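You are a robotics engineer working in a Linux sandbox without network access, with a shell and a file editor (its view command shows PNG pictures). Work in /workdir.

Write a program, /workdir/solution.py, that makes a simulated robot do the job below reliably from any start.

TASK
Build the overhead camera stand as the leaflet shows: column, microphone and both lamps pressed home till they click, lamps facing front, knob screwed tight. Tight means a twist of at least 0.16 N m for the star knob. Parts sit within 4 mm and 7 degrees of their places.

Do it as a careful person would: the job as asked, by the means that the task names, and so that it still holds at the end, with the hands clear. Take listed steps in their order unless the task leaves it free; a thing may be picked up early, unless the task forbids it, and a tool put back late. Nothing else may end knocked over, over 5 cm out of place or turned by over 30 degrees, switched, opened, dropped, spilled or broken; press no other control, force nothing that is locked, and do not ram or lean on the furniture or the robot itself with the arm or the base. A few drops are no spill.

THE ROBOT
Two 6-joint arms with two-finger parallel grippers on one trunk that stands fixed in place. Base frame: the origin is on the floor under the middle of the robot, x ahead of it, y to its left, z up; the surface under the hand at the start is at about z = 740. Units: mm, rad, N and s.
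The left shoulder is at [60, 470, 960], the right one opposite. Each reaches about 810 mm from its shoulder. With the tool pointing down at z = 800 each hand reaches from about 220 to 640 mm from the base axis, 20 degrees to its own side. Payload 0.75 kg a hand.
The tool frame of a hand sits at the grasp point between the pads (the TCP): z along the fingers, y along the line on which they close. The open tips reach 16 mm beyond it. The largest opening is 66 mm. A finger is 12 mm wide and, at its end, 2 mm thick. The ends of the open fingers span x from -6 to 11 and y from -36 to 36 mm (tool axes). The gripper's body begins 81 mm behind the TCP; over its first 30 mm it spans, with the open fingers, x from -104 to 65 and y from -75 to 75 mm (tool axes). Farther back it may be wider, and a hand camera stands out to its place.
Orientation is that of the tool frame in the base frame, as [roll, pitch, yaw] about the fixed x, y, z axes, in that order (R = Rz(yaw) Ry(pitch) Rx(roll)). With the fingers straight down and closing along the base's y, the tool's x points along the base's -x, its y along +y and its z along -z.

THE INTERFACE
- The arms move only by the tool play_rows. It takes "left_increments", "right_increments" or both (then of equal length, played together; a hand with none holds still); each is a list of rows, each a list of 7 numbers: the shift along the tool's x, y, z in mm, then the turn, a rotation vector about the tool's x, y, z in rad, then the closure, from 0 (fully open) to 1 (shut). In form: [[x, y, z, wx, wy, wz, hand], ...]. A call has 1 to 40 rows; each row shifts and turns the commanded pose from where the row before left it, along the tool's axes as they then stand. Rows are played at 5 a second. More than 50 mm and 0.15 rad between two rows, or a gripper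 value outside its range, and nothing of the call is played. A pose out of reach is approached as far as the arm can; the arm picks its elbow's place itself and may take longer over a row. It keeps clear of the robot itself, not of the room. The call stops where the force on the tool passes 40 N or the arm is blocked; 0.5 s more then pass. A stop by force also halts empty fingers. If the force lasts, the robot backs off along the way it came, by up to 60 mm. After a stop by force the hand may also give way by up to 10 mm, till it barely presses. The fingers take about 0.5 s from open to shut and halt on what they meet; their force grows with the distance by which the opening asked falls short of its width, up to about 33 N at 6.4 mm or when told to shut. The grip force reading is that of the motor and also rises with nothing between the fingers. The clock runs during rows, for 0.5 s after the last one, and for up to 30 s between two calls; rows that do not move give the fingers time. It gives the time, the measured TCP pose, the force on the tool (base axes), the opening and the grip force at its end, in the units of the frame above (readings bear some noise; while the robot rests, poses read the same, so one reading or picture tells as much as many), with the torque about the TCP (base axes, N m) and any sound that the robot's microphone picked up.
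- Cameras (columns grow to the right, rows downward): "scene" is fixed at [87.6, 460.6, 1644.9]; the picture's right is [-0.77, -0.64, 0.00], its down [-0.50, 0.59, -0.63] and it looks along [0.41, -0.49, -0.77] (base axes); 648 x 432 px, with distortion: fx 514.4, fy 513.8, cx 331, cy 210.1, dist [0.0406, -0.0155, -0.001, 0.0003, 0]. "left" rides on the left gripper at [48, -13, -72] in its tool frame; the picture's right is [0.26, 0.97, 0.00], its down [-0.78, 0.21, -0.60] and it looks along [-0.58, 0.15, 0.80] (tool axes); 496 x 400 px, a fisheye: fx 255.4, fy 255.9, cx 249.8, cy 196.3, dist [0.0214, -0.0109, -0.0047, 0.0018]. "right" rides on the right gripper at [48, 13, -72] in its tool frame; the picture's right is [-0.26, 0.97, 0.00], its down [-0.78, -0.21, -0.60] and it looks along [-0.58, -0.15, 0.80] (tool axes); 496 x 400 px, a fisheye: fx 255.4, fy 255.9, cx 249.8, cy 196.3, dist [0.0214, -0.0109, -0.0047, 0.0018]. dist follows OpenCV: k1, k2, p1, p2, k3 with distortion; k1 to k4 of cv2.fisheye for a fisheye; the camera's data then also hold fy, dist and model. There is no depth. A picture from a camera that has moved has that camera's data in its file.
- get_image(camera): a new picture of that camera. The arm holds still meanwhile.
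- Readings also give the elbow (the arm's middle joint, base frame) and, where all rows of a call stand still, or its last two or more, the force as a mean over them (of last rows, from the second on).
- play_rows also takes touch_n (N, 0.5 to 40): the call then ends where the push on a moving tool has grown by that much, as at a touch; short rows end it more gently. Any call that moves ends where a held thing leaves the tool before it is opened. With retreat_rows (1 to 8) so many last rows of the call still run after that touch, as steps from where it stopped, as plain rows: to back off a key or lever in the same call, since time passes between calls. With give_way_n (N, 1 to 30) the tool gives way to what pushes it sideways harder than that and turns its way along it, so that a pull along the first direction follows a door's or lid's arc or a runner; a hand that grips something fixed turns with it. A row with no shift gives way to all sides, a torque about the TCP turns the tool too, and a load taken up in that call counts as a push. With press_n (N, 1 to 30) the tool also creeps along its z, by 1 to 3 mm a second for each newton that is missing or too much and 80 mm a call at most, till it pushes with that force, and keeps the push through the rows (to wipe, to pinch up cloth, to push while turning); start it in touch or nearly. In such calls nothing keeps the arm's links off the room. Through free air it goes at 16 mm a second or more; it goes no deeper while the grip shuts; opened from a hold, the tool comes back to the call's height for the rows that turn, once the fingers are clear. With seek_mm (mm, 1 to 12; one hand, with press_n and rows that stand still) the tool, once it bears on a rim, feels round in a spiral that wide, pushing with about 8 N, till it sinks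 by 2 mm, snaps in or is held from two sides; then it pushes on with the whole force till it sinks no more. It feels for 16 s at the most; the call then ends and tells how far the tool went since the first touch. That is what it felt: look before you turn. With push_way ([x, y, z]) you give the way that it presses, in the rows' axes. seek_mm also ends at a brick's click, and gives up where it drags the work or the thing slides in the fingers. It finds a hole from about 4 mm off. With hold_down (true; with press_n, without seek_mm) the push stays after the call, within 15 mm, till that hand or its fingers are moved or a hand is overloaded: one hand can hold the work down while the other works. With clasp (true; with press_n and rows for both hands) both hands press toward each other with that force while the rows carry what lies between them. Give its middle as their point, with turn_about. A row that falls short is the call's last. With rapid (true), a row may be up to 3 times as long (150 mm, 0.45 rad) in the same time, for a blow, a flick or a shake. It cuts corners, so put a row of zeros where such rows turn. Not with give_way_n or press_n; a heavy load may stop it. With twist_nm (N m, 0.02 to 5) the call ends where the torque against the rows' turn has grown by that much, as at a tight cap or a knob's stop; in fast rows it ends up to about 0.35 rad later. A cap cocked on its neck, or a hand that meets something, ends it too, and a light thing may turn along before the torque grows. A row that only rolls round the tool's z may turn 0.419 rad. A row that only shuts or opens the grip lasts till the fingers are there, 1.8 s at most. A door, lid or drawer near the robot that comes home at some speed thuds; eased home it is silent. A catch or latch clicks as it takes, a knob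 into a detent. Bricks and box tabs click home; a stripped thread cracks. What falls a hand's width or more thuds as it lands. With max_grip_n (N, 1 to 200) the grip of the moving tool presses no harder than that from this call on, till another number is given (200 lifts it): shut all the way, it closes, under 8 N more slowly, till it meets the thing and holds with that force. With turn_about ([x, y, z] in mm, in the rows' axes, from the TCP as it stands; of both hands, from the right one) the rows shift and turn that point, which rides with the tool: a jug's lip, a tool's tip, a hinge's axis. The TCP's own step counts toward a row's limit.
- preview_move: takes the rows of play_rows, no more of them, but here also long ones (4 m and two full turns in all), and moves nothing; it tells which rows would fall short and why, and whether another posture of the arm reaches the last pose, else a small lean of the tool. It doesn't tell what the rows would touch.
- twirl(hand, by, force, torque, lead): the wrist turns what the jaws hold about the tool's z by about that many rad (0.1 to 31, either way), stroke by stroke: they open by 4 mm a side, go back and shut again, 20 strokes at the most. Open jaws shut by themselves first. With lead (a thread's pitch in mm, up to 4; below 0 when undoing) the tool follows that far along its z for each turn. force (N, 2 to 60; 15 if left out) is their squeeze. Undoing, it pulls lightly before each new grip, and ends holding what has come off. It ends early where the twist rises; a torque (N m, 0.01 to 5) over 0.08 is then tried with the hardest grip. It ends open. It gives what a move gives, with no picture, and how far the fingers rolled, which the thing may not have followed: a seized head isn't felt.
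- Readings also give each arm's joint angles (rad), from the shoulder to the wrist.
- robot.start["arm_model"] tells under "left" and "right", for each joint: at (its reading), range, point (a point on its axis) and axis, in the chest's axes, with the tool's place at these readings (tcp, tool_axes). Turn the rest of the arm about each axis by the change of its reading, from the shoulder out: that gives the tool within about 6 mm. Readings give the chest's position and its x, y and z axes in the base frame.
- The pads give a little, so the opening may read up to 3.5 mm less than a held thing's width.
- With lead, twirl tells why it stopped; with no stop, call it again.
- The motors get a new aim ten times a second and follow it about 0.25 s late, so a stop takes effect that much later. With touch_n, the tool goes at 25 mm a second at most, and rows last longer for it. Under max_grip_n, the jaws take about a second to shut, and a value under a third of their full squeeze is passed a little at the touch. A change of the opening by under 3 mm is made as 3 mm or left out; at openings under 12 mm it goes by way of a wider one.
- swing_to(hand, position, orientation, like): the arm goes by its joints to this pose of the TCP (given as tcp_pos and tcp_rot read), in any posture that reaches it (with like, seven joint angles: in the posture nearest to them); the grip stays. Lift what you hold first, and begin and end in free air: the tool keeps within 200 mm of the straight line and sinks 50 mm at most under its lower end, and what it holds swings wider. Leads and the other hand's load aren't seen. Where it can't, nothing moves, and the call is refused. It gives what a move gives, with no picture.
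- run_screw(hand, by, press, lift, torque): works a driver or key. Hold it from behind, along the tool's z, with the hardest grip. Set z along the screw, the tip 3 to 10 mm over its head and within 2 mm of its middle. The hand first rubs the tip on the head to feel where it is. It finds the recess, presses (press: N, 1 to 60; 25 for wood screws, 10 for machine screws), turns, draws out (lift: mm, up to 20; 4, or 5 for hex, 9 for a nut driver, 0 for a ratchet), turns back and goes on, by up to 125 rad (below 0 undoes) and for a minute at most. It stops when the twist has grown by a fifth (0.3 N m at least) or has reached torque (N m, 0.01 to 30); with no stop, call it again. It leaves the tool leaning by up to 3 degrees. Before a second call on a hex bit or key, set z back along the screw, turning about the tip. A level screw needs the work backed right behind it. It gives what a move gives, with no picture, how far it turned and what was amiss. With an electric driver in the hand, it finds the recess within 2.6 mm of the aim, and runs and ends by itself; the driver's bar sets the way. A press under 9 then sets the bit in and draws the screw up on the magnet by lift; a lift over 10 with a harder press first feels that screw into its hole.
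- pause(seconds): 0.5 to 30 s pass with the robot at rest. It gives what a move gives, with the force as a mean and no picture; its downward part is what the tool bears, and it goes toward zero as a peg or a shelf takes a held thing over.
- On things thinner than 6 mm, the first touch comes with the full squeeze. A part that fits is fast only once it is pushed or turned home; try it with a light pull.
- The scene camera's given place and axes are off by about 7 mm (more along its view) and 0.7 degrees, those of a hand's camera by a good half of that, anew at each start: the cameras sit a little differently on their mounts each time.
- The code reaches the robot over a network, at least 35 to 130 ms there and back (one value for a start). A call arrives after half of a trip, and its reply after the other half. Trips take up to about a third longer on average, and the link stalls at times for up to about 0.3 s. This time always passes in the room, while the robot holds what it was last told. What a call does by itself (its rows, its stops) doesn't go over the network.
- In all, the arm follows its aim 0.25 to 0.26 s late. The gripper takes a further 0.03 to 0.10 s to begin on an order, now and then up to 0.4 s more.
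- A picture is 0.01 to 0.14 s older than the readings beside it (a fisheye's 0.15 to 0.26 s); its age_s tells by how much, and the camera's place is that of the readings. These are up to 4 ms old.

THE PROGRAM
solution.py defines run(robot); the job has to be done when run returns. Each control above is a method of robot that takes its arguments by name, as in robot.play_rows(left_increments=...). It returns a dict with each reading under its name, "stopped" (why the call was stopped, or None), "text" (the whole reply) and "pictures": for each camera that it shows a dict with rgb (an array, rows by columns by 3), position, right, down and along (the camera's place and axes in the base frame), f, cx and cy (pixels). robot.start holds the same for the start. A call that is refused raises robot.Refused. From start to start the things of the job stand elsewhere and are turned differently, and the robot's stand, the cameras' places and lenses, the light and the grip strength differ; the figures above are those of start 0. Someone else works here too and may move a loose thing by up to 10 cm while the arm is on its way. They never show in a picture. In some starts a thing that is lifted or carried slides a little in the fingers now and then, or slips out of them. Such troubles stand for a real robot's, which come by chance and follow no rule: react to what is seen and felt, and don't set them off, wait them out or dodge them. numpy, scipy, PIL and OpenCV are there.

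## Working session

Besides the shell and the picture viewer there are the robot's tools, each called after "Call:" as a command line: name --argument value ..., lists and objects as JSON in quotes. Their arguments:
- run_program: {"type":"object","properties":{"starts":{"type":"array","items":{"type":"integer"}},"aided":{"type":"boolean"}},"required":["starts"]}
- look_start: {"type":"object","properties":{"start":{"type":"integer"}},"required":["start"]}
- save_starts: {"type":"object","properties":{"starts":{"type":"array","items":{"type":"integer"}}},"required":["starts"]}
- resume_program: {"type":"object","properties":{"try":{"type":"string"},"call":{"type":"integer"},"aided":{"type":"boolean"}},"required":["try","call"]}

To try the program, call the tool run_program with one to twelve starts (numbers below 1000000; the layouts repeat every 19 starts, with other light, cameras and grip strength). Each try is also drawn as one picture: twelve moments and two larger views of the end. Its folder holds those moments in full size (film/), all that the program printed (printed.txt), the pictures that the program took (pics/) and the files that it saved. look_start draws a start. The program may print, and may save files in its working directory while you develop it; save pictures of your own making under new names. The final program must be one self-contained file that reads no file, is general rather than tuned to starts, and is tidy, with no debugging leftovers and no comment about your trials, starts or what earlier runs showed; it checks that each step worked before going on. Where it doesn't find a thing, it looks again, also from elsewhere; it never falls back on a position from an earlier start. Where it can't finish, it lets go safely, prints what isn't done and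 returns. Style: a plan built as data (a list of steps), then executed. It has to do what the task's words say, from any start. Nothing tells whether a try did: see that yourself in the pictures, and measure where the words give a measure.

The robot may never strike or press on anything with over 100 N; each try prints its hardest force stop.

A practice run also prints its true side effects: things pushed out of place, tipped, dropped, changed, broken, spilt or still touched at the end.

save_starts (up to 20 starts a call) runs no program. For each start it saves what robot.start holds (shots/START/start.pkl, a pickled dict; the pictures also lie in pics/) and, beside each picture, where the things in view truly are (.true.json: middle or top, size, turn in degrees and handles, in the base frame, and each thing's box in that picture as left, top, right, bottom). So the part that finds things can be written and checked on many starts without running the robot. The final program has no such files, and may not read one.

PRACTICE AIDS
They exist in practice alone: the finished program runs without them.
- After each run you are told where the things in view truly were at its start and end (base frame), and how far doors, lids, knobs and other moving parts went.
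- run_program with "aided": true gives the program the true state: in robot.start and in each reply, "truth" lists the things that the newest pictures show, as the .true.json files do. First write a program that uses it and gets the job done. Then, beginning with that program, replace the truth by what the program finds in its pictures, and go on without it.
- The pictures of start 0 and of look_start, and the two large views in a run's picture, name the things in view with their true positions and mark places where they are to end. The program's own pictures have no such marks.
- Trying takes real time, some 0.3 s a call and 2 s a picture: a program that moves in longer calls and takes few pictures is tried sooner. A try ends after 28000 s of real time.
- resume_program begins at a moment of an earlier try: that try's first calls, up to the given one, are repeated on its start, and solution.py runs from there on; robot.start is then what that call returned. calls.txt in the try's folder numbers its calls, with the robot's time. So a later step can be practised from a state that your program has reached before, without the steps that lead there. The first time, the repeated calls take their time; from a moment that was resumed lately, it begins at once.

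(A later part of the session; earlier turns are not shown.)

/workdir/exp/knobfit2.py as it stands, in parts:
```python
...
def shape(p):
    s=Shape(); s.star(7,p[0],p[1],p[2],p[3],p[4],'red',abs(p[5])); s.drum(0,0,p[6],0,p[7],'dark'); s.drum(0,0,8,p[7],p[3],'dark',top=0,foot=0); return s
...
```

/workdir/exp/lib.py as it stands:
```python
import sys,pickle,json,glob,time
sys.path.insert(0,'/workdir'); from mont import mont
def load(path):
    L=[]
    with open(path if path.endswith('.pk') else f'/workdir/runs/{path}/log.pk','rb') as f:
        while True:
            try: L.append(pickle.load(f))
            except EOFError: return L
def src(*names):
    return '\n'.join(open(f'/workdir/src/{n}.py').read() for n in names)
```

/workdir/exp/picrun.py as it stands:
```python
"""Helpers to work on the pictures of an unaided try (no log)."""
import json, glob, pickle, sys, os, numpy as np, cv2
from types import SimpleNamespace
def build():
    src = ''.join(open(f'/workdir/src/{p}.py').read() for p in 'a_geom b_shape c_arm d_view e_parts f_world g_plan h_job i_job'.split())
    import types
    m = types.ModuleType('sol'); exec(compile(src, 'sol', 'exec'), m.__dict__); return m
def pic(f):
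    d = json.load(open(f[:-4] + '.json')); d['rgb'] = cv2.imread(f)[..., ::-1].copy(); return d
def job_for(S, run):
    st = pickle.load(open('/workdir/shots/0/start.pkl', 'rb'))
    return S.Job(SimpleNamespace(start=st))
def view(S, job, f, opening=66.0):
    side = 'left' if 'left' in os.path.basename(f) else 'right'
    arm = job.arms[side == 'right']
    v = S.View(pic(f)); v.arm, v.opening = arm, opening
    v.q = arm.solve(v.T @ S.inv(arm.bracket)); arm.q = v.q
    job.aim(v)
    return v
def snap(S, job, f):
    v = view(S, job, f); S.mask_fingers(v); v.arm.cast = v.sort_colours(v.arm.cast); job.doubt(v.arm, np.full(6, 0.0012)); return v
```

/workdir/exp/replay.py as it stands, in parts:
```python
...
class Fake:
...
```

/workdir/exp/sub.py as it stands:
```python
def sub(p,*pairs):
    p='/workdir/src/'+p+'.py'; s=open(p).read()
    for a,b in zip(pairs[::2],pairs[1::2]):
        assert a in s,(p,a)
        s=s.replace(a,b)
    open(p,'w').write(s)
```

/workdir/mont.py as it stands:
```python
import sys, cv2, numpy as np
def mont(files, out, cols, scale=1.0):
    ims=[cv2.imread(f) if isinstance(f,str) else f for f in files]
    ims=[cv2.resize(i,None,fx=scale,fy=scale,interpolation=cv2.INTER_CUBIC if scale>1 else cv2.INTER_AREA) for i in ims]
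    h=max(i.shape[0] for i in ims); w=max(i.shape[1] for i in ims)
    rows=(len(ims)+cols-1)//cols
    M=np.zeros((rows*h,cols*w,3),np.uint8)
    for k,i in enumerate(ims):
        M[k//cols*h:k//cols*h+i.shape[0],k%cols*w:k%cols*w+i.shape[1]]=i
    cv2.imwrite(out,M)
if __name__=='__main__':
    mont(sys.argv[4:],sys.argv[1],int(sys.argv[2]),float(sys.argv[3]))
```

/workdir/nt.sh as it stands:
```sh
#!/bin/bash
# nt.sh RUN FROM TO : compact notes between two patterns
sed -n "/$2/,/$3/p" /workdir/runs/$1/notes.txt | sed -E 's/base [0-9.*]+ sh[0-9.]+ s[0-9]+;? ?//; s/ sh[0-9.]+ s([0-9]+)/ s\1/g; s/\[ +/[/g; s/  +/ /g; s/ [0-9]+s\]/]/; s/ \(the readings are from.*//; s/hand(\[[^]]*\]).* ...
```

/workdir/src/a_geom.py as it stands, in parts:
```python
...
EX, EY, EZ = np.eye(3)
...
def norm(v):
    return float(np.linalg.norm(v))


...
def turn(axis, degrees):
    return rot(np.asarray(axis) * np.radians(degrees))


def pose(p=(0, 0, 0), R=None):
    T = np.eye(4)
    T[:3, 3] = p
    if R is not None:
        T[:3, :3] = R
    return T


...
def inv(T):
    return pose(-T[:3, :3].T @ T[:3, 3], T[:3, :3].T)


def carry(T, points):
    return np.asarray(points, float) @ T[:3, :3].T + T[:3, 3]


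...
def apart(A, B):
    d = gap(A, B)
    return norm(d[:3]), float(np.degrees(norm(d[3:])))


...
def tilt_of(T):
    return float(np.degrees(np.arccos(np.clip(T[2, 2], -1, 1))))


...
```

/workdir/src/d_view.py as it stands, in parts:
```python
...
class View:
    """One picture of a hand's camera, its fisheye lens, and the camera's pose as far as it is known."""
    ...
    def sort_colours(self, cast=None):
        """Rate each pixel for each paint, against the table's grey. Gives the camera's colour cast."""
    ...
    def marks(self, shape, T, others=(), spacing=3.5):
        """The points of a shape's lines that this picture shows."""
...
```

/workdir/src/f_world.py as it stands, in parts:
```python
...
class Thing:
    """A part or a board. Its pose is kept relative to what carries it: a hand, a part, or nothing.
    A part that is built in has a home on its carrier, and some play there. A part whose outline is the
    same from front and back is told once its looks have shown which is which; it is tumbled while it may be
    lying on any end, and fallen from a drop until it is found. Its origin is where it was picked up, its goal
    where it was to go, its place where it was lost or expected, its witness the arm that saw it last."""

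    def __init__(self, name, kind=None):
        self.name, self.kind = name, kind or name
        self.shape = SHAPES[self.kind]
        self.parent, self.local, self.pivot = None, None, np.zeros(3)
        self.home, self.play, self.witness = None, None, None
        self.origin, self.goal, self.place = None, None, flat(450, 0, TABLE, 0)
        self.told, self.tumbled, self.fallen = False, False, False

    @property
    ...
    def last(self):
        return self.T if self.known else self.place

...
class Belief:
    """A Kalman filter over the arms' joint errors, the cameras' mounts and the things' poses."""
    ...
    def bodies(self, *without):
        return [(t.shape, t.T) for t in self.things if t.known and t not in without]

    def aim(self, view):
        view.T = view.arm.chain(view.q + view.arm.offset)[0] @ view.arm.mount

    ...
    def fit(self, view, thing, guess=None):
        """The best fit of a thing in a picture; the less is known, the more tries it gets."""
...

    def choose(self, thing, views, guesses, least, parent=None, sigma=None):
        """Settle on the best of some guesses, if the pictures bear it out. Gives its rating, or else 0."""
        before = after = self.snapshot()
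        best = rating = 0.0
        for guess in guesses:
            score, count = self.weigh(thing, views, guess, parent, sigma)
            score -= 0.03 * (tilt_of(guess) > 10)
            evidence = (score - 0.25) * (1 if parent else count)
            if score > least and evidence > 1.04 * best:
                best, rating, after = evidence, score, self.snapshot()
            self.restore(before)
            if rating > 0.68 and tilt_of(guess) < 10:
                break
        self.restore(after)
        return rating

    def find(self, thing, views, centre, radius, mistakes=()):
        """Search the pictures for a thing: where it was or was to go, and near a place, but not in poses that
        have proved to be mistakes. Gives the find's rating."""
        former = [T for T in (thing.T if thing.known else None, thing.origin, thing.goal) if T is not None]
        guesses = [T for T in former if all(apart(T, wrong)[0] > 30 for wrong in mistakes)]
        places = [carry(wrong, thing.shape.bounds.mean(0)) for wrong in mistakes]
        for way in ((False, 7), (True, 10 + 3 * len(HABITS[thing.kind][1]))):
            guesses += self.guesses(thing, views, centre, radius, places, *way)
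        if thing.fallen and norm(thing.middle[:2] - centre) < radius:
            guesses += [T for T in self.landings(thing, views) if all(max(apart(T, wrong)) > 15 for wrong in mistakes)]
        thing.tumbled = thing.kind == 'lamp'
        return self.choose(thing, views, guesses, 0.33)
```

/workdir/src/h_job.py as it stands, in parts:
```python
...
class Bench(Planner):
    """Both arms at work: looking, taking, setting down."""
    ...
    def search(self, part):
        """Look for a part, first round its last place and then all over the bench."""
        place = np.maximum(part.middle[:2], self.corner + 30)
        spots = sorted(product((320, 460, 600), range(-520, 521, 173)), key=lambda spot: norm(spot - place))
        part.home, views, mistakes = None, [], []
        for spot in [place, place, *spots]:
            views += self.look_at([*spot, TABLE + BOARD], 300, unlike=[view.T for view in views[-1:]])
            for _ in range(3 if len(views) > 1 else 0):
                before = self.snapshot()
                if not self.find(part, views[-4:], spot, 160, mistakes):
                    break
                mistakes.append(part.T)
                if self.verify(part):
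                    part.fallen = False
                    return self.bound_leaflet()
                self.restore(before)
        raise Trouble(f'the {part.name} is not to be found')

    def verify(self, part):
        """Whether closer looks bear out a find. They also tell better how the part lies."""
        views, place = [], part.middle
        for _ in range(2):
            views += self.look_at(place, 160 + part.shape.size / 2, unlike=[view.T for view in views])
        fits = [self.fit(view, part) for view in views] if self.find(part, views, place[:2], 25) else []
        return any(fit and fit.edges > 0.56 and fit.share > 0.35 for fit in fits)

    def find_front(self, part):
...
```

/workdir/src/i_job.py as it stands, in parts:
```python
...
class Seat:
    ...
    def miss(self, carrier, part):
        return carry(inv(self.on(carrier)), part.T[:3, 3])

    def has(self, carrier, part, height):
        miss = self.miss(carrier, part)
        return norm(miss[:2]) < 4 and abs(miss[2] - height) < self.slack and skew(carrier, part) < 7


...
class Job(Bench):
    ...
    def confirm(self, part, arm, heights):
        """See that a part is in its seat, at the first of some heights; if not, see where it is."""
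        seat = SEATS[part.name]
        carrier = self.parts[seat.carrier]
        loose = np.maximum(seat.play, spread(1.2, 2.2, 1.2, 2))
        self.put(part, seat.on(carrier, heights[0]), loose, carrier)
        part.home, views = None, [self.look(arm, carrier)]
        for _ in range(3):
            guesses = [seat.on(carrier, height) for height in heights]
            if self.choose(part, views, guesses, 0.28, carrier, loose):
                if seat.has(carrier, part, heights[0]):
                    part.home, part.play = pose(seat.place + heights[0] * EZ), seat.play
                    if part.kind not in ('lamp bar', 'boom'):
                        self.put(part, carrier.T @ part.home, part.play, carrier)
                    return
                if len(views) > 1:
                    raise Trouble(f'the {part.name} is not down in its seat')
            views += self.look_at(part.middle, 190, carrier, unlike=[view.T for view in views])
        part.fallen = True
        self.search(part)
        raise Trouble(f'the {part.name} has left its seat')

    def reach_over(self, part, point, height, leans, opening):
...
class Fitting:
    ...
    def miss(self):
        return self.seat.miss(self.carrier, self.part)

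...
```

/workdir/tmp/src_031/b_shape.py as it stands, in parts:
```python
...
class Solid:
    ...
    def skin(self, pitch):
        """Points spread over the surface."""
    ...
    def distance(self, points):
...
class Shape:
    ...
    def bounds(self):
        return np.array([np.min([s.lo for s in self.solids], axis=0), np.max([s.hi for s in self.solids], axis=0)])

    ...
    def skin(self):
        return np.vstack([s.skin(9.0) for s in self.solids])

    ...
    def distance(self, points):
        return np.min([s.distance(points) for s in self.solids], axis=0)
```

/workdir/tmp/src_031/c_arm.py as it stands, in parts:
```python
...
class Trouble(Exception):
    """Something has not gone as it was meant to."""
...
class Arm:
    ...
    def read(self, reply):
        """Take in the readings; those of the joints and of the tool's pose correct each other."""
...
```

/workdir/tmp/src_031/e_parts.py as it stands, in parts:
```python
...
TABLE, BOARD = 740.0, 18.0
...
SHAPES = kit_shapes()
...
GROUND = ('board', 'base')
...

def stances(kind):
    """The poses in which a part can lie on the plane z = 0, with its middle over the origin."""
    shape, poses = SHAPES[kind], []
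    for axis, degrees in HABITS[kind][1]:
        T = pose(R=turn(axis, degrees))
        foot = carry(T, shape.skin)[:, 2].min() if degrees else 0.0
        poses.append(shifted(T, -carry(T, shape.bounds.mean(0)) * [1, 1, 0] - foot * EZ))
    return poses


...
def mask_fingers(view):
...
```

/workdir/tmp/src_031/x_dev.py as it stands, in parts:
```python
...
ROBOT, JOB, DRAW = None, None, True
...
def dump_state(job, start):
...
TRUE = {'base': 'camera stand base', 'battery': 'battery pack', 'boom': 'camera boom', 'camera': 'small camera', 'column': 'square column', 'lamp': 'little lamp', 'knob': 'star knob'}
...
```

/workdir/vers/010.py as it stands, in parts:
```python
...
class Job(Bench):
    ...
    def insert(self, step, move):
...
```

View /workdir/tmp/a.png

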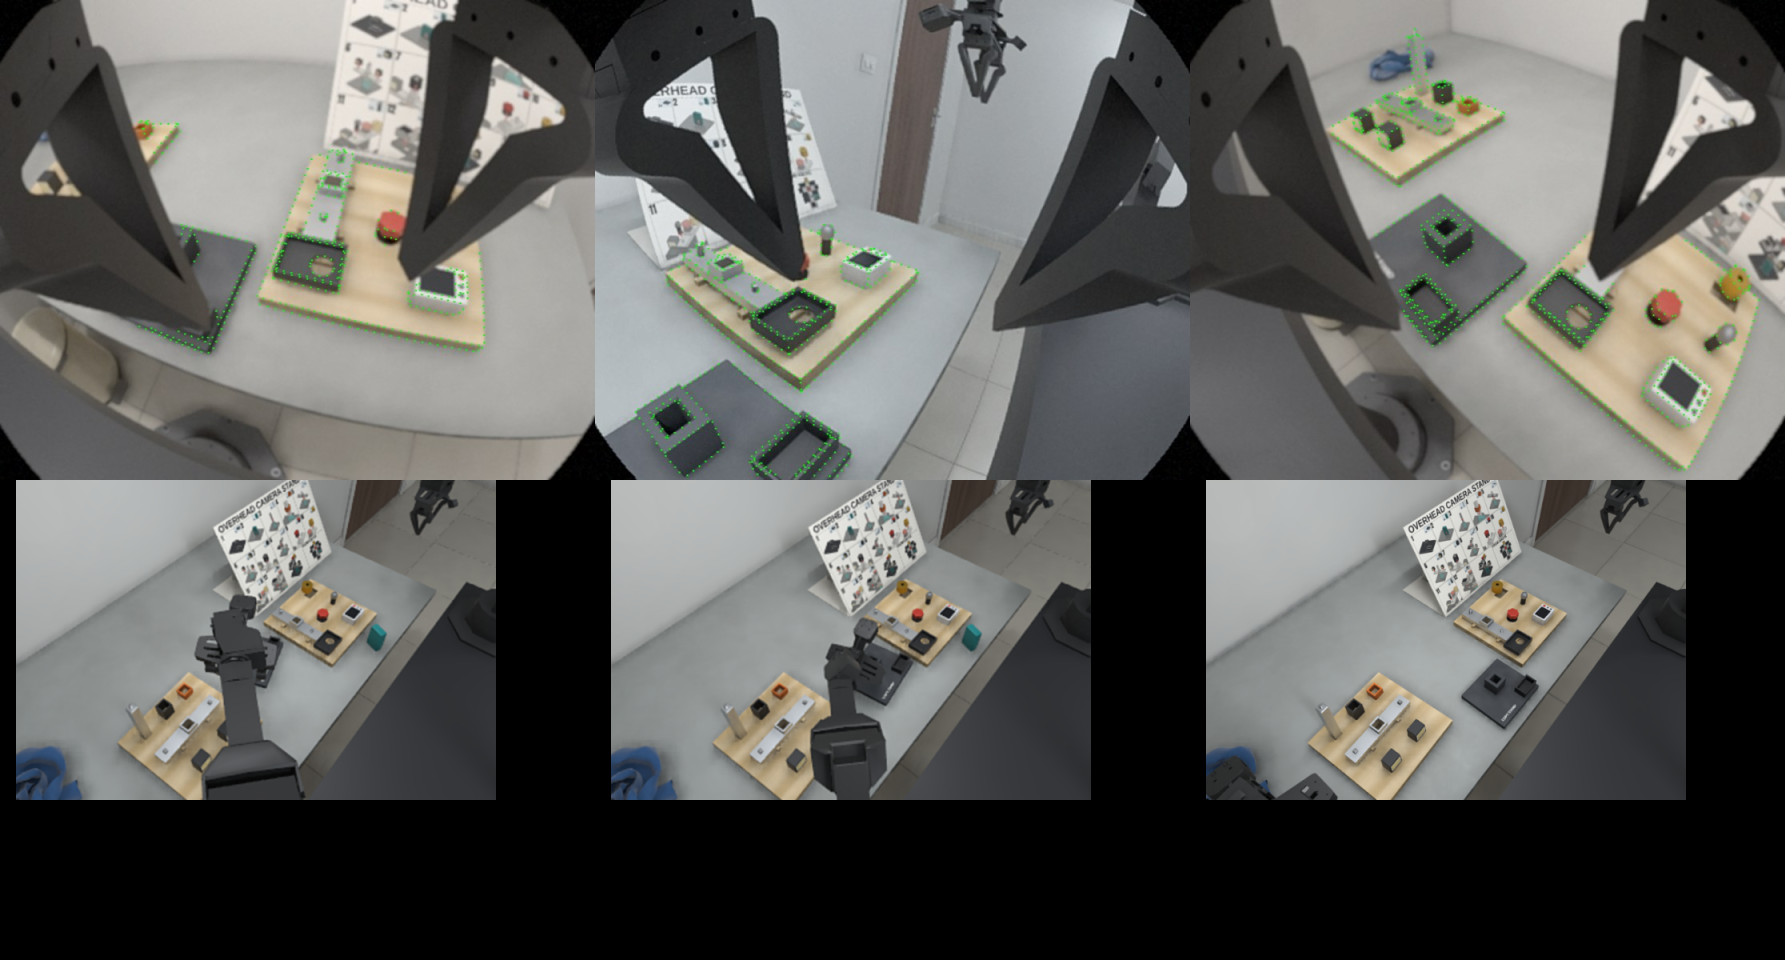

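```bash
cd /workdir; ./nt.sh 039_start6 'DROP mid long' 'END' 170 | grep -v "look . \(stand.*\)\?$" | head -32; echo; ./nt.sh 039_start3 'DROP mid camera' 'END' 170 | grep -v "look\|< " | head -12; echo;  ./nt.sh 039_start8 'DROP over battery' 'do_fit column' 170 | head -30
```

```text
[302] DROP mid long spacer [431.1 1.2 957.2] t1.9 y-162.8
[303] < play_rows heard: thud
[304] TROUBLE the long spacer slipped out (mid) 
[304] == recover cpu 135
[304] == do_fit long spacer cpu 135
[304] SEARCH long spacer
[310] choose long spacer 0.0 
[313] choose long spacer 0.0 
[316] choose long spacer 0.33 [380.4 47.2 818. ] t8.6 y-90.8
[321] choose long spacer 0.0 
[321] verify False [380.5 47.3 818. ] t8.6 y-90.8 [380.6 44.3 837.7] TRUE ([332.0, 599.0, 755.0], 90, 50.0)
[321] choose long spacer 0.33 [383.3 58.9 855.6] t93.0 y179.6
[326] choose long spacer 0.5 [375.3 67.4 854.2] t83.2 y178.4
[326] verify True [375.3 67.4 854.2] t83.2 y178.4 [374.8 47.5 856.6] TRUE ([332.0, 599.0, 755.0], 90, 50.0)
[334] took long spacer left cost 4.3 w29.6 c[0 0 26] open45.6 lean 56/40 read w26.6 [378.4 25.1 857.7] t96.3 y178.9
[335] do_fit short [4.5 -2. 26.6] F [4.8 -8.6 -16.7]
[337] < play_rows stopped in row 7 (left hand): the arm was blocked; the commanded pose is now the measured one
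[337] TROUBLE the long spacer slipped out 
[337] == recover cpu 175
[341] == do_fit long spacer cpu 175
[341] SEARCH long spacer
[348] choose long spacer 0.0 
[351] choose long spacer 0.0 
[354] choose long spacer 0.0 
[356] choose long spacer 0.0 
[358] choose long spacer 0.68 [367. -51. 766.8] t114.3 y125.2
[363] choose long spacer 0.61 [365.5 -56.3 766.4] t111.9 y129.4
[363] verify True [365.5 -56.3 766.4] t111.9 y129.4 [367.7 -37.9 759. ] TRUE ([332.0, 599.0, 755.0], 90, 50.0)
[363] SEARCH long spacer
[368] choose long spacer 0.69 [368.4 -53.9 768.3] t111.8 y134.4
[373] choose long spacer 0.74 [369.9 -54.6 763.6] t110.9 y135.2
[373] verify True [369.9 -54.6 763.6] t110.9 y135.2 [370.4 -36. 756.5] TRUE ([332.0, 599.0, 755.0], 90, 50.0)

[493] DROP mid camera [368. -110.7 970.5] t0.5 y-89.6
[495] TROUBLE the camera slipped out (mid) 
[495] == recover cpu 126
[495] == do_fit camera cpu 126
[495] SEARCH camera
[501] choose camera 0.72 [521.8 -48.8 892.6] t102.5 y1.4
[506] choose camera 0.36 [663.7 -73.3 794.9] t99.5 y7.1
[506] verify True [663.7 -73.3 794.9] t99.5 y7.1 [664.1 -64.8 793.5] TRUE ([369.0, -72.0, 770.0], 90, -91.0)
[519] SEARCH camera
[525] choose camera 0.36 [682.9 -79.1 779.2] t82.5 y127.0
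[530] choose camera 0.38 [679.9 -71.8 766.3] t171.1 y-67.3
[530] verify True [679.9 -71.8 766.3] t171.1 y-67.3 [678.5 -72. 757.8] TRUE ([369.0, -72.0, 770.0], 90, -91.0)

[64] DROP over battery [295.5 -4.6 788. ] t0.2 y-93.4
[68] look r stand 0.71; battery 0.54*0.80 s3 miss[16.2 -2.4 5.1] t5.5 y0.3 ERR[5.8 -1.5 -1.6] tt13/0 h[11.4 0.4 31.4]; base 0.71*0.92 s1
[70] look r stand 0.80; battery 0.81*0.98 s1 miss[-9.4 -2.6 -1.2] t14.0 y0.4 ERR[-7.2 -1.5 -8.8] tt12/0 h[4.6 0.5 38.7]; base 0.80*0.95 s0
[73] look r stand 0.74; battery 0.83*0.97 s1 miss[-1.6 -0.1 30.9] t0.3 y0.2 ERR[-5.1 -1.4 -9.6] tt3/0 h[5. 0.6 38.2]; base 0.74*0.91 s1
[75] look r stand 0.74; battery 0.83*0.97 s0 miss[-1.6 0.1 22.5] t0.3 y0.0 ERR[-5. -2.2 -9. ] tt3/0 h[5.1 0.6 38. ]; base 0.74*0.95 s0
[76] work_in short [0. -0. 0.8] F [-0.3 -0.2 -0.2] miss [0.1 -0.1 9.3]
[77] sink short [-0.1 -3.1 -6.8] F [1.8 8.7 14.7] miss [-4.2 0.3 5.9]
[78] stir short [1. -1.7 1.7] F [-1.5 -2. 5.5] miss [-5.8 -1. 4.2]
[79] stir short [-0.1 -2.2 3.5] F [1.9 6.3 8.4] miss [-8.6 -0.9 0.6]
[81] look r stand 0.70; battery 0.72*0.99 s2 miss[-6.9 -0.2 5. ] t1.4 y0.2 ERR[-9.8 -0.6 -9.6] tt13/0 h[8. 0.5 34.4]; base 0.70*0.91 s1
[85] look r stand 0.77; base 0.88*0.69 s1
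[85] choose battery 0.0 
[85] TROUBLE there is no clear way 
[85] == recover cpu 26
[88] == do_fit battery cpu 26
[89] look r stand 0.54; base 0.67*0.96 s0
[89] choose battery 0.0 
[92] look l stand 0.65; base 0.79*0.75 s1
[92] choose battery 0.0 
[96] look r stand 0.63; base 0.77*0.78 s1
[96] choose battery 0.0 
[99] look r stand 0.58; base 0.72*0.97 s1
[99] SEARCH battery
[103] look l stand 0.71
[106] look r stand 0.57
[106] choose battery 0.74 [316.3 11.7 806.8] t113.2 y89.3
[108] look r stand 0.79
[111] look l stand 0.81
[111] choose battery 0.71 [316.6 12.2 805.3] t112.4 y85.1
[111] verify True [316.6 12.2 805.3] t112.4 y85.1 [309.3 46.1 791. ] TRUE ([312.0, 47.0, 791.0], 112, 87.0)
```

```bash
cd /workdir; ./nt.sh 039_start111 'do_find' 'took lamp bar' 150 | grep "choose\|TROUBLE\|SEARCH\|verify\|lamp bar\|offsets" | grep -v "choose .* 0.0 $" | head -60; python3 exp/summ.py 039_start111 2>&1 | tail -30 | cut -c1-160
```

```text
[6] choose right board 0.89 [454. -373.7 740. ] t0.0 y87.6
[12] choose base 0.68 [494.2 -121.4 740. ] t0.0 y-98.1
[16] choose left board 0.38 [504.1 167.8 740. ] t0.0 y-92.4
[18] choose left board 0.44 [487.3 168.8 740. ] t0.0 y-91.4
[24] choose boom 0.69 [494.7 -292.9 765.8] t0.3 y-90.1
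[24] choose camera 0.78 [384.4 -432.7 757.5] t0.4 y-90.3
[24] choose column 0.48 [573.8 240.5 744.2] t0.2 y-92.6
[24] choose left lamp 0.66 [413.5 217.6 758. ] t0.3 y-90.9
[24] choose right lamp 0.69 [412.2 127.5 758. ] t0.2 y-90.4
[24] choose knob 0.83 [454.9 -373.6 757.5] t0.5 y-89.8
[24] choose long spacer 0.55 [574. 170.6 758.3] t0.4 y-89.0
[24] choose battery 0.82 [301.7 -416.1 739.2] t0.3 y139.3
[24] choose counterweight 0.53 [514.1 -382.4 755.2] t0.1 y4.4
[24] choose short spacer 0.38 [572.9 99.5 758.7] t0.5 y88.8
[24] choose microphone 0.74 [437.2 -427.8 765.4] t84.0 y59.4
[24] SEARCH lamp bar
[28] choose lamp bar 0.34 [521.4 -53.7 746. ] t1.4 y172.5
[34] verify False [520.5 -53.5 746. ] t1.3 y172.5 [520.3 -53.3 759. ] TRUE ([497.0, 173.0, 779.0], 0, -91.0)
[38] choose lamp bar 0.33 [449. -26.3 779.2] t172.0 y-3.7
[43] verify False [448.4 -26.6 779.1] t172.1 y-3.7 [449.2 -28.2 766.3] TRUE ([497.0, 173.0, 779.0], 0, -91.0)
[43] choose lamp bar 0.33 [449. -26.3 779.2] t172.0 y-3.7
[48] choose lamp bar 0.35 [521.7 -42.8 788.3] t171.5 y174.2
[48] verify True [521.7 -42.8 788.3] t171.5 y174.2 [522.6 -44.5 775.5] TRUE ([497.0, 173.0, 779.0], 0, -91.0)
[48] offsets [11.3 -8. 5.9 -35. 17.9 -3.7] [24.5 -0.1 4.8 -77.1 20.3 -10.9] [2.9 -1.8 -4.1] [-0.9 -0.3 -4.5] leaflet [632.7 -59.2]
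[103] choose battery 0.77 at[0.8 -0.2 2. ] t1.1 y-1.1
[128] choose column 0.57 at[0.5 -0.3 2.6] t1.0 y0.3
[139] choose column 0.49 at[0.1 0.2 0.4] t0.2 y0.5
[165] choose short spacer 0.76 at[-0.3 0.3 0.1] t0.3 y0.4
[165] == do_fit lamp bar cpu 78
[165] SEARCH lamp bar
[170] choose lamp bar 0.49 [396.3 -75.4 781.4] t176.6 y93.8
[174] verify False [396.2 -75.3 781.4] t176.6 y93.8 [396.8 -75.9 768.4] TRUE ([497.0, 174.0, 779.0], 0, -91.0)
[174] choose lamp bar 0.44 [420.5 -93.8 767.2] t88.6 y93.2
[179] choose lamp bar 0.35 [420.5 -93.8 767.2] t88.6 y93.2
[179] verify False [420.5 -93.8 767.2] t88.6 y93.2 [407.5 -94.4 767.5] TRUE ([497.0, 174.0, 779.0], 0, -91.0)
[179] choose lamp bar 0.44 [393.1 -18.6 783.1] t177.5 y-86.6
[184] verify False [393. -18.6 783.3] t177.5 y-86.6 [393.6 -18.5 770.3] TRUE ([497.0, 174.0, 779.0], 0, -91.0)
[187] choose lamp bar 0.36 [304.5 -20.5 756. ] t0.0 y0.0
[192] choose lamp bar 0.36 [362.3 -3.9 781. ] t177.7 y-176.3
[192] verify False [362.3 -3.9 781. ] t177.7 y-176.3 [362.6 -3.4 768.1] TRUE ([497.0, 174.0, 779.0], 0, -91.0)
[192] choose lamp bar 0.43 [421.7 -99.7 770. ] t91.3 y93.3
[197] choose lamp bar 0.33 [405. -90.7 774. ] t90.0 y100.0
[197] verify False [405. -90.7 774. ] t90.0 y100.0 [392.2 -93. 774. ] TRUE ([497.0, 174.0, 779.0], 0, -91.0)
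[197] choose lamp bar 0.39 [380.5 -112.5 756. ] t0.0 y85.0
[202] choose lamp bar 0.42 [271.6 -58. 786.5] t172.4 y92.1
[202] verify True [271.6 -58. 786.5] t172.4 y92.1 [271.4 -59.7 773.6] TRUE ([497.0, 174.0, 779.0], 0, -91.0)
[202] TROUBLE the lamp bar cannot be gripped 
[202] == do_fit lamp bar cpu 131
[202] SEARCH lamp bar
[207] choose lamp bar 0.35 [367. -19.2 756. ] t0.0 y175.0
[212] choose lamp bar 0.39 [296.2 -5.7 781.2] t177.7 y3.7
[212] verify True [296.2 -5.7 781.2] t177.7 y3.7 [296.2 -6.2 768.2] TRUE ([497.0, 174.0, 779.0], 0, -91.0)
[212] TROUBLE the lamp bar cannot be gripped 
[212] == do_fit lamp bar cpu 143
[212] SEARCH lamp bar
[217] choose lamp bar 0.33 [305.3 -5.6 779.9] t169.8 y1.1
[222] choose lamp bar 0.41 [322. -4.9 781.1] t169.0 y1.1
[222] verify True [322. -4.9 781.1] t169.0 y1.1 [319.5 -5.2 768.3] TRUE ([497.0, 174.0, 779.0], 0, -91.0)
[222] TROUBLE the lamp bar cannot be gripped 
[222] == do_fit lamp bar cpu 153
start111 find base@0(170s search1); fit lamp bar@165(162s search1 TROUBLE:the lamp bar cannot be gripped ); fit lamp bar@202(44s search1 TROUBLE:the lamp bar ca
```

```bash
cd /workdir; cat > exp/vstat.py <<'EOF'
import sys,re,glob,numpy as np
for d in sorted(glob.glob(f'/workdir/runs/{sys.argv[1]}*')):
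    L=open(d+'/notes.txt').read().split('\n'); ch=[]; out=[]
    for l in L:
        m=re.search(r'choose (.*?) ([01]\.\d+)',l)
        if m: ch.append((m[1],float(m[2])))
        m=re.search(r'verify (\w+) .*?t([\d.]+) y\S+ \[(.*?)\] TRUE \(\[(.*?)\], (\d+)',l)
        if m:
            a=np.array(m[3].split(),float); b=np.array(m[4].split(','),float); e=np.linalg.norm(a-b)
            if m[1]=='True' or e<25: out.append(f"{ch[-1][0][:9]} {ch[-2][1]:.2f}/{ch[-1][1]:.2f} {'ok' if m[1]=='True' else 'REJ'}{'' if e<25 else '-FALSE'} t{float(m[2]):.0f}/{m[5]}")
    print(d.split('_')[-1],'; '.join(out))
EOF
python3 exp/vstat.py 039; cat exp/replay.py
```

```text
start0 
start1 battery 0.72/0.69 ok t92/90; right lam 0.42/0.37 ok-FALSE t22/2; right lam 0.36/0.33 ok-FALSE t94/2; right lam 0.60/0.59 ok-FALSE t2/2; right lam 0.63/0.54 ok-FALSE t5/2
start111 lamp bar 0.33/0.35 ok-FALSE t172/0; lamp bar 0.39/0.42 ok-FALSE t172/0; lamp bar 0.35/0.39 ok-FALSE t178/0; lamp bar 0.33/0.41 ok-FALSE t169/0; lamp bar 0.49/0.43 REJ t1/0; lamp bar 0.48/0.43 ok t1/0
start113 
start2 column 0.61/0.56 ok t82/97
start3 battery 0.76/0.72 ok t1/0; lamp bar 0.65/0.66 ok t0/0; microphon 0.62/0.61 ok t4/0; camera 0.72/0.36 ok-FALSE t100/90; camera 0.36/0.38 ok-FALSE t171/90; camera 0.35/0.41 ok-FALSE t178/90; camera 0.37/0.35 ok-FALSE t109/90; camera 0.40/0.43 ok-FALSE t176/90
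start4 lamp bar 0.66/0.68 ok t0/0; boom 0.57/0.59 ok t1/0; counterwe 0.36/0.68 ok t180/0
start5 battery 0.74/0.65 ok t1/0; knob 0.82/0.84 ok t1/0; counterwe 0.75/0.73 ok t91/90
start6 short spa 0.65/0.72 ok t0/0; left lamp 0.78/0.72 ok t1/0; long spac 0.33/0.50 ok-FALSE t83/90; long spac 0.68/0.61 ok-FALSE t112/90; long spac 0.69/0.74 ok-FALSE t111/90; long spac 0.81/0.61 ok-FALSE t112/90; long spac 0.75/0.66 ok t91/90
start7 left lamp 0.72/0.49 ok t89/90; right lam 0.78/0.74 ok t0/0; knob 0.78/0.81 ok t1/0; microphon 0.58/0.60 ok t1/0
start8 battery 0.74/0.71 ok t112/112; short spa 0.65/0.62 ok t24/24
start9 microphon 0.62/0.55 ok t83/84; short spa 0.56/0.54 ok t17/17; right lam 0.82/0.82 ok t0/0; long spac 0.48/0.55 ok t0/0; boom 0.66/0.62 ok t1/0
"""replay(run, n): run the program version of that run against its log up to call n; gives (module namespace, job)."""
import sys, os, gc; sys.path.insert(0,'/workdir/exp')
from lib import *
class Stop(BaseException): pass
class Fake:
    class Refused(Exception): pass
    def __init__(s,L,n): s.L,s.n,s.i,s.start=L,n,0,L[0][2]
    def __getattr__(s,name):
        if name.startswith('__'): raise AttributeError(name)
        def call(**k):
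            if s.i>=s.n: raise Stop()
            s.i+=1
            assert s.L[s.i][0]==name,(s.i,name,s.L[s.i][0])
            return s.L[s.i][2]
        return call
def replay(run,n,L=None,ver=None,setup=None):
    L=L or load(run)
    code=open(f'/workdir/vers/{ver or run[:3]}.py').read().split('# ---------------------------------------------------------------- development only')[0]
    ns={'__name__':'sol'}; exec(compile(code,'sol','exec'),ns)
    jobs=[]; old=ns['Job'].__init__
    def init(self,*a): old(self,*a); jobs.append(self)
    ns['Job'].__init__=init
    r=Fake(L,n)
    if setup: setup(ns,r)
    try: ns['run'](r)
    except Stop: pass
    return ns,jobs[0],L
```

```bash
cd /workdir; nproc; free -g | head -2; ls vers | tail -4; cat exp/lib.py | head -20; cat > exp/grab.py <<'EOF'
"""grab.py RUN VER : replays a dev run and pickles the state before each find inside a search (tmp/finds/)."""
import sys, os, types, pickle, tempfile; sys.path.insert(0,'/workdir/exp')
os.environ['OMP_NUM_THREADS']=os.environ['OPENBLAS_NUM_THREADS']='1'
from replay import *
import cv2; cv2.setNumThreads(1)
run,ver=sys.argv[1:3]; L=load(run)
os.makedirs('/workdir/tmp/finds',exist_ok=True); os.chdir(tempfile.mkdtemp())
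m=types.ModuleType('sol'); exec(compile(open(f'/workdir/vers/{ver}.py').read(),'sol','exec'),m.__dict__); m.DRAW=False
r=Fake(L,int(sys.argv[3]) if len(sys.argv)>3 else len(L)-1); old=m.Belief.find; count=[0]
def find(job,thing,views,centre,radius,mistakes=()):
    caller=sys._getframe(1)
    while caller.f_code.co_name=='new': caller=caller.f_back
    who=caller.f_code.co_name
    if who not in('search','verify'): return old(job,thing,views,centre,radius,mistakes)
    rec=dict(run=run,call=r.i,who=who,name=thing.name,centre=centre,radius=radius,mistakes=list(mistakes),state=m.dump_state(job,L[0][2]),
        views=[dict(side=v.arm.side,q=v.q,opening=v.opening,call=next(i for i in range(r.i,0,-1) if L[i][0]=='get_image' and L[i][2]['pictures'][L[i][1]['camera']]['rgb'] is v.rgb)) for v in views],
        truth=[t for t in m.ROBOT.last.get('truth') or [] if t['name']==m.TRUE.get(thing.kind,thing.kind)])
    for v in rec['views']: v['picture']=L[v['call']][2]['pictures'][v['side']]
    rec=pickle.loads(pickle.dumps(rec))
    rec['rating']=old(job,thing,views,centre,radius,mistakes); rec['T']=thing.T if rec['rating'] else None
    count[0]+=1
    if rec['rating'] or count[0]<40: pickle.dump(rec,open(f'/workdir/tmp/finds/{run}_{r.i:04d}_{count[0]:03d}.pk','wb'))
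    return rec['rating']
m.Belief.find=find; m.Bench.find=find
try: m.run(r)
except Stop: pass
print(run,'replayed',r.i,'of',len(L)-1,count)
EOF
cd exp; (for s in 1 2 3 4 5 6 7 8 9 111; do echo 039_start$s; done | xargs -P 8 -I{} python3 grab.py {} 035 > /workdir/tmp/grab.log 2>&1 &) ; sleep 100; ls /workdir/tmp/finds | wc -l; cat /workdir/tmp/grab.log | tail
```

```text
2
               total        used        free      shared  buff/cache   available
Mem:               3           0           3           0           0           3
029.py
030.py
035.py
final_031.py
import sys,pickle,json,glob,time
sys.path.insert(0,'/workdir'); from mont import mont
def load(path):
    L=[]
    with open(path if path.endswith('.pk') else f'/workdir/runs/{path}/log.pk','rb') as f:
        while True:
            try: L.append(pickle.load(f))
            except EOFError: return L
def src(*names):
    return '\n'.join(open(f'/workdir/src/{n}.py').read() for n in names)
0
```

```bash
cd /workdir; free -m | head -2; ps aux | grep grab.py | grep -v grep | awk '{print $2,$3,$6/1000,$10,$13}'; ls -la runs/039_start*/log.pk | awk '{print $5/1e6,$9}'; cat tmp/grab.log
```

```text
               total        used        free      shared  buff/cache   available
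Mem:            3984        1938        1396          13         923        2046
16801 0.0 2.412 0:00 8
16803 24.2 267.656 0:25 039_start1
16804 24.4 204.628 0:25 039_start2
16805 24.3 287.652 0:25 039_start3
16806 24.2 242.924 0:25 039_start4
16807 24.2 289.908 0:25 039_start5
16808 24.2 241.984 0:25 039_start6
16809 24.7 248.116 0:26 039_start7
16810 24.4 240.84 0:25 039_start8
69.4646 runs/039_start0/log.pk
121.105 runs/039_start1/log.pk
101.011 runs/039_start111/log.pk
77.9096 runs/039_start113/log.pk
42.4064 runs/039_start2/log.pk
104.024 runs/039_start3/log.pk
90.1206 runs/039_start4/log.pk
89.5478 runs/039_start5/log.pk
90.9624 runs/039_start6/log.pk
94.4657 runs/039_start7/log.pk
88.3237 runs/039_start8/log.pk
95.5555 runs/039_start9/log.pk
```

```bash
sleep 570; cat /workdir/tmp/grab.log; ls /workdir/tmp/finds | wc -l; du -sh /workdir/tmp/finds
```

```text
Trouble: column the column slipped out (mid)
Trouble: column the column is not down in its seat
Trouble: column the column is not down in its seat
Trouble: column the column is not down in its seat
Trouble: column the column is not down in its seat
Not done: fit the column, press the column, fit the short spacer, fit the lamp bar, fit the left lamp, press the left lamp, fit the right lamp, press the right lamp, fit the long spacer, fit the boom, fit the knob, tighten the knob, fit the counterweight, fit the microphone, press the microphone, fit the camera
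039_start2 replayed 242 of 242 [2]
Trouble: battery there is no clear way
Trouble: battery the battery has left its seat
Trouble: short spacer the short spacer slipped out (over)
All is done.
039_start8 replayed 556 of 556 [4]
Trouble: left lamp the left lamp slipped out (mid)
Trouble: right lamp the right lamp slipped out (lift)
Trouble: knob the knob slipped out (lift)
Trouble: microphone the microphone slipped out (over)
All is done.
039_start7 replayed 575 of 575 [8]
71
104M	/workdir/tmp/finds
```

```bash
cd /workdir/exp; cat > finds.py <<'EOF'
"""Helpers for the states that grab.py saved."""
import sys,time,glob; sys.path.insert(0,'/workdir/exp')
from picrun import *
np.set_printoptions(precision=1,suppress=True,linewidth=200)
S=build()
def revive(f):
    rec=pickle.load(open(f,'rb')); st=rec['state']
    job=S.Job(SimpleNamespace(start=st['start']))
    def deref(x):
        if type(x) is tuple and x and isinstance(x[0],str) and x[0]=='@arm': return next(a for a in job.arms if a.side==x[1])
        if type(x) is tuple and x and isinstance(x[0],str) and x[0]=='@thing': return next(t for t in job.things if t.name==x[1])
        if type(x) is list: return [deref(y) for y in x]
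        return x
    for o,d in [(job,st['job']),*zip(job.arms,st['arms']),*zip(job.things,st['things'])]: vars(o).update({k:deref(v) for k,v in d.items()})
    return rec,job,job.parts[rec['name']]
def views_of(rec,job):
    out=[]
    for d in rec['views']:
        v=S.View(d['picture']); v.arm=job.arms[d['side']=='right']; v.q,v.opening=d['q'],d['opening']; job.aim(v); S.mask_fingers(v); v.sort_colours(v.arm.cast); out.append(v)
    return out
def error(rec,job,part,T):
    ts=rec['truth']; m=S.carry(T,part.shape.bounds.mean(0))
    if part.kind=='lamp':
        other=job.parts['left lamp' if part.name=='right lamp' else 'right lamp']; ts=[t for t in ts if S.norm(other.middle-t['centre'])>20]
    t=min(ts,key=lambda t:S.norm(m-t['centre']),default=None)
    return (S.norm(m-t['centre']),t['tilt']) if t else (999,-1)
def overlay(job,v,bodies):
    im=(255*(v.rgb[...,::-1]/255.)**.7).astype(np.uint8); job.aim(v)
    for i,(s,T) in enumerate(bodies):
        for u in v.marks(s,T,bodies[:i]+bodies[i+1:],4).uv: cv2.circle(im,tuple(np.rint(u).astype(int)),1,(0,0,255) if i==0 else (0,200,0),-1 if i==0 else 0)
    return im
EOF
cat > f1.py <<'EOF'
from finds import *
for f in sorted(glob.glob('/workdir/tmp/finds/*.pk')):
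    rec=pickle.load(open(f,'rb'))
    if not rec['rating'] or rec['who']!='verify': continue
    rec,job,p=revive(f); T=rec['T']; others=job.bodies(p)
    gaps=lambda P: np.min([P[:,2]-740,*[s.distance(S.carry(S.inv(U),P)) for s,U in others]],axis=0)
    core=gaps(S.carry(T,[c for c,_ in p.shape.core()])); skin=gaps(S.carry(T,p.shape.skin)); e,t=error(rec,job,p,T)
    print(f[23:-7],p.name[:9].ljust(9),'%.2f'%rec['rating'],'TRUE ' if e<25 else 'false','in%.2f gap%.0f'%((core<-2).mean(),skin.min()),end=' | ' if (k:=globals().get('k',0)+1)%2 else '\n')
EOF
sleep 420; tail -3 ../tmp/grab.log | cut -c1-80; pgrep -f grab.py | wc -l
```

```text
Trouble: right lamp the right lamp cannot be gripped
Not done: fit the right lamp, press the right lamp, fit the long spacer, fit the
039_start1 replayed 580 of 580 [52]
2
```

```bash
cd /workdir/exp; python3 f1.py; pgrep -f grab.py | wc -l
```

```text
start111_0048 lamp bar  0.35 false in0.00 gap4 | start111_0179 lamp bar  0.35 false in0.15 gap-16
start111_0192 lamp bar  0.36 false in0.00 gap-2 | start111_0197 lamp bar  0.33 false in0.00 gap-5
start111_0202 lamp bar  0.42 false in0.05 gap-5 | start111_0212 lamp bar  0.39 false in0.00 gap-1
start111_0222 lamp bar  0.41 false in0.00 gap-8 | start111_0235 lamp bar  0.43 TRUE  in0.00 gap9
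start111_0239 lamp bar  0.43 TRUE  in0.00 gap8 | start1_0123 battery   0.69 TRUE  in0.00 gap-2
start1_0342 right lam 0.36 false in0.12 gap-8 | start1_0370 right lam 0.37 false in0.45 gap-9
start1_0514 right lam 0.33 false in0.50 gap-9 | start1_0546 right lam 0.59 false in0.57 gap-7
start1_0578 right lam 0.54 false in0.53 gap-9 | start2_0101 column    0.56 TRUE  in0.00 gap-2
start3_0076 battery   0.72 TRUE  in0.30 gap-6 | start3_0161 lamp bar  0.66 TRUE  in0.00 gap8
start3_0448 microphon 0.61 TRUE  in0.00 gap-3 | start3_0506 camera    0.36 false in0.00 gap15
start3_0530 camera    0.38 false in0.00 gap-6 | start3_0541 camera    0.36 false in0.24 gap-9
start3_0546 camera    0.41 false in0.59 gap-18 | start3_0560 camera    0.34 false in0.00 gap0
start3_0564 camera    0.35 false in0.00 gap4 | start3_0571 camera    0.35 false in0.02 gap-9
start3_0597 camera    0.43 false in0.00 gap-0 | start4_0171 lamp bar  0.68 TRUE  in0.00 gap8
start4_0323 boom      0.59 TRUE  in0.00 gap7 | start4_0466 counterwe 0.68 TRUE  in0.00 gap-1
start5_0075 battery   0.65 TRUE  in0.00 gap-0 | start5_0345 knob      0.84 TRUE  in0.00 gap0
start5_0467 counterwe 0.73 TRUE  in0.00 gap-1 | start6_0133 short spa 0.72 TRUE  in0.00 gap-1
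start6_0205 left lamp 0.72 TRUE  in0.00 gap-1 | start6_0326 long spac 0.50 false in0.35 gap-12
start6_0363 long spac 0.61 false in0.62 gap-15 | start6_0373 long spac 0.74 false in0.72 gap-17
start6_0383 long spac 0.61 false in0.65 gap-17 | start6_0393 long spac 0.64 false in0.72 gap-15
start6_0456 long spac 0.66 TRUE  in0.00 gap0 | start7_0193 left lamp 0.49 TRUE  in0.00 gap-0
start7_0283 right lam 0.74 TRUE  in0.00 gap-1 | start7_0392 knob      0.81 TRUE  in0.00 gap-1
start7_0538 microphon 0.60 TRUE  in0.00 gap-1 | start8_0111 battery   0.71 TRUE  in0.00 gap-1
start8_0201 short spa 0.62 TRUE  in0.00 gap-2 | start9_0031 microphon 0.55 TRUE  in0.00 gap1
start9_0130 short spa 0.54 TRUE  in0.00 gap1 | start9_0243 right lam 0.82 TRUE  in0.00 gap-0
start9_0309 long spac 0.55 TRUE  in0.00 gap-1 | start9_0358 boom      0.62 TRUE  in0.00 gap8
2
```

```bash
cd /workdir/exp; cat > /tmp/e.py <<'EOF'
from sub import sub
sub('f_world',
'''        self.told, self.tumbled, self.fallen = False, False, False
''',
'''        self.told, self.tumbled, self.fallen, self.elusive = False, False, False, False
''',
'''    lying on any end, and fallen from a drop until it is found. Its origin is where it was picked up, its goal
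    where it was to go, its place where it was lost or expected, its witness the arm that saw it last."""
''',
'''    lying on any end, fallen from a drop until it is found, and elusive once a search for it has failed. Its
    origin is where it was picked up, its goal where it was to go, its place where it was lost or expected, and
    its witness the arm that saw it last."""
''',
'''    def choose(self, thing, views, guesses, least, parent=None, sigma=None):
''',
'''    def plausible(self, thing):
        """Whether a loose part can lie as it is thought to: on something, and not inside the table or a part."""
        def gaps(points, others):
            points = carry(thing.T, points)
            return np.min([points[:, 2] - TABLE, *[t.shape.distance(carry(inv(t.T), points)) for t in others]], axis=0)

        others = [t for t in self.things if t.known and t.root is not thing]
        depths = -gaps([point for point, _ in thing.shape.core()], [t for t in others if t.kind != 'board'])
        return (depths > 2.5).mean() < 0.22 and gaps(thing.shape.skin, others).min() < 14

    def choose(self, thing, views, guesses, least, parent=None, sigma=None):
''',
'''            if score > least and evidence > 1.04 * best:
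''',
'''            if score > least and evidence > 1.04 * best and (parent or thing.kind in GROUND or self.plausible(thing)):
''',
'''        """Search the pictures for a thing: where it was or was to go, and near a place, but not in poses that
        have proved to be mistakes. Gives the find's rating."""
        former = [T for T in (thing.T if thing.known else None, thing.origin, thing.goal) if T is not None]
        guesses = [T for T in former if all(apart(T, wrong)[0] > 30 for wrong in mistakes)]
''',
'''        """Search the pictures for a thing: where it was, either way up, where it was to go, and near a place, but
        not in poses that have proved to be mistakes. Gives the find's rating."""
        former = [thing.T @ flip for flip in flips(thing.kind)] if thing.known else []
        former += [T for T in (thing.origin, thing.goal, thing.place) if T is not None and thing.kind not in GROUND]
        guesses = [T for T in former if all(apart(T, wrong)[0] > 30 for wrong in mistakes)]
''')
sub('e_parts',
'''def stances(kind):
''',
'''def flips(kind):
    """No turn, and the turns that put a part upside down with its main body staying where it is."""
    middle = pose(SHAPES[kind].solids[0].mid)
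    return [np.eye(4), *[middle @ pose(R=turn(axis, 180)) @ inv(middle) for axis in (EX, EY) if kind not in GROUND]]


def stances(kind):
''')
sub('h_job',
'''        raise Trouble(f'the {part.name} is not to be found')
''',
'''        part.elusive = True
        raise Trouble(f'the {part.name} is not to be found')
''',
'''        fits = [self.fit(view, part) for view in views] if self.find(part, views, place[:2], 25) else []
        return any(fit and fit.edges > 0.56 and fit.share > 0.35 for fit in fits)
''',
'''        if self.find(part, views, place[:2], 25) < (0.34 if part.elusive or part is self.base else 0.46):
            return False
        return any(fit and fit.edges > 0.56 and fit.share > 0.35 for fit in [self.fit(view, part) for view in views])
''')
sub('i_job',
'''                if len(views) > 1:
                    raise Trouble(f'the {part.name} is not down in its seat')
''',
'''                if len(views) > 1:
                    break
''',
'''        raise Trouble(f'the {part.name} has left its seat')
''',
'''        raise Trouble(f'the {part.name} is not down in its seat')
''')
EOF
PYTHONPATH=$PYTHONPATH:. python3 /tmp/e.py; sed -n 8,54p ../src/e_parts.py | grep -n "kit\[\|= Shape\|\.box\|\.rod\|\.cyl" | head -40; cat > f2.py <<'EOF'
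from finds import *
for pat in sys.argv[1:]:
  for f in sorted(glob.glob(f'/workdir/tmp/finds/039_start{pat}*.pk')):
    rec,job,p=revive(f); vs=views_of(rec,job); t0=time.time()
    r=job.find(p,vs,rec['centre'],rec['radius'],rec['mistakes'])
    def d(r,T): return '-' if not r else '%.2f e%.0f t%.0f/%d'%(r,error(rec,job,p,T)[0],S.tilt_of(T),error(rec,job,p,T)[1])
    print(f[23:-3],rec['who'],p.name,'old',d(rec['rating'],rec['T']),' new',d(r,p.T if r else None),'%.0fs'%(time.time()-t0),flush=True)
EOF
python3 f2.py 2_ 3_050 3_051 6_031 6_0358
```

```text
2:    kit['board'] = Shape(3.0)
3:    kit['board'].box(0, 0, 250, 250, 0, BOARD, 'wood', foot=0.5)
4:    s = kit['base']
5:    s.box(0, 0, 160, 140, 0, 16, 'dark', fillet=3.8, foot=0.5)
6:    s.box(0, 20, 39.8, 39.8, 16, 52, 'dark', hole=(20.7, 20.7, 18, 1.9))
7:    s.box(48.1, -45, 53.6, 31.7, 16, 36, 'dark', hole=(45.5, 23.6, 18, 1.8))
8:    kit['battery'].box(0, 0, 44, 22, 0, 75, 'teal', fillet=4)
9:    kit['column'].box(0, 0, 20, 20, 0, 146, 'metal')
10:    kit['column'].drum(0, 0, 3.6, 146, 160, 'metal', side=0.5, top=0.5, foot=0)
11:    kit['short spacer'].box(0, 0, 29.8, 29.8, 0, 22, 'orange', hole=(20.9, 20.9, -1, 1.4))
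12:    kit['long spacer'].box(0, 0, 29.7, 29.7, 0, 40, 'dark', hole=(20.9, 20.9, -1, 1.4))
13:    s = kit['lamp bar']
14:    s.box(0, 0, 194, 36, 0, 12, 'metal')
15:    s.box(0, 0, 30.7, 30.7, 12, 26, 'metal', hole=(20.9, 20.9, -1, 1.4))
17:        s.box(x, 0, 8.9, 8.9, 12, 19.7, 'metal', weight=0.6)
18:    kit['lamp'].box(0, 0, 35.8, 28, 0, 36.2, 'dark', fillet=2)
19:    kit['lamp'].patch((-15.3, -14, 5.3), (15.3, -14, 32.5), 'light')
20:    s = kit['boom']
21:    s.box(0, -3.1, 36, 166, 0, 12, 'metal')
22:    s.box(0, 0, 30.7, 30.7, 12, 26, 'metal', hole=(20.9, 20.9, -1, 1.4))
25:    s.box(0, -112.1, 69.8, 52, 0, 15.7, 'dark', hole=(61.7, 43.8, 4, 1.4))
27:    s = kit['knob']
31:    kit['counterweight'].drum(0, 0, 17.9, 0, 24, 'yellow', bore=5.2)
32:    kit['microphone'].drum(0, 0, 7.7, 0, 26.3, 'dark', top=0)
33:    kit['microphone'].ball(34.3, 11.3, 'metal')
34:    s = kit['camera']
35:    s.box(0, 0, 60, 42, 0, 28, 'white', fillet=3)
start2_0095_001 search column old 0.61 e11 t82/97  new 0.61 e11 t82/97 9s
start2_0101_002 verify column old 0.56 e11 t82/97  new 0.58 e5 t97/97 7s
start3_0501_007 search camera old 0.72 e197 t102/90  new - 9s
start3_0506_008 verify camera old 0.36 e296 t99/90  new 0.43 e300 t127/90 8s
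start6_0310_005 search long spacer old -  new - 5s
start6_0313_006 search long spacer old -  new - 6s
start6_0316_007 search long spacer old 0.33 e563 t9/90  new - 9s
start6_0358_015 search long spacer old 0.68 e633 t114/90  new 0.38 e552 t93/90 8s
```

```bash
cd /workdir/exp; cat > /tmp/e.py <<'EOF'
from sub import sub
sub('i_job',
'''            if not part.seated and seat.has(carrier, part, seat.rest):
                self.confirm(part, self.busy[0], [seat.rest])
''',
'''            height = np.clip(seat.miss(carrier, part)[2], 0, seat.rest)
            if not part.seated and seat.has(carrier, part, height):
                self.confirm(part, self.busy[0], [height])
''',
'''        if knob.parent is column:
''',
'''        if norm(seat.miss(column, knob)[:2]) < 6:
''')
EOF
PYTHONPATH=$PYTHONPATH:. python3 /tmp/e.py; cd ..; ls runs/039_start3/v0{49,50,51,52}*.jpg | tr '\n' ' '; python3 mont.py tmp/a.png 3 0.8 $(ls runs/039_start3/v0{49,50,51,52}*.jpg | sed -n '3,8p')
```

```text
runs/039_start3/v0492.jpg runs/039_start3/v0498.jpg runs/039_start3/v0501.jpg runs/039_start3/v0503.jpg runs/039_start3/v0506.jpg runs/039_start3/v0508.jpg runs/039_start3/v0510.jpg runs/039_start3/v0513.jpg runs/039_start3/v0516.jpg runs/039_start3/v0519.jpg runs/039_start3/v0522.jpg runs/039_start3/v0525.jpg runs/039_start3/v0528.jpg 
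```

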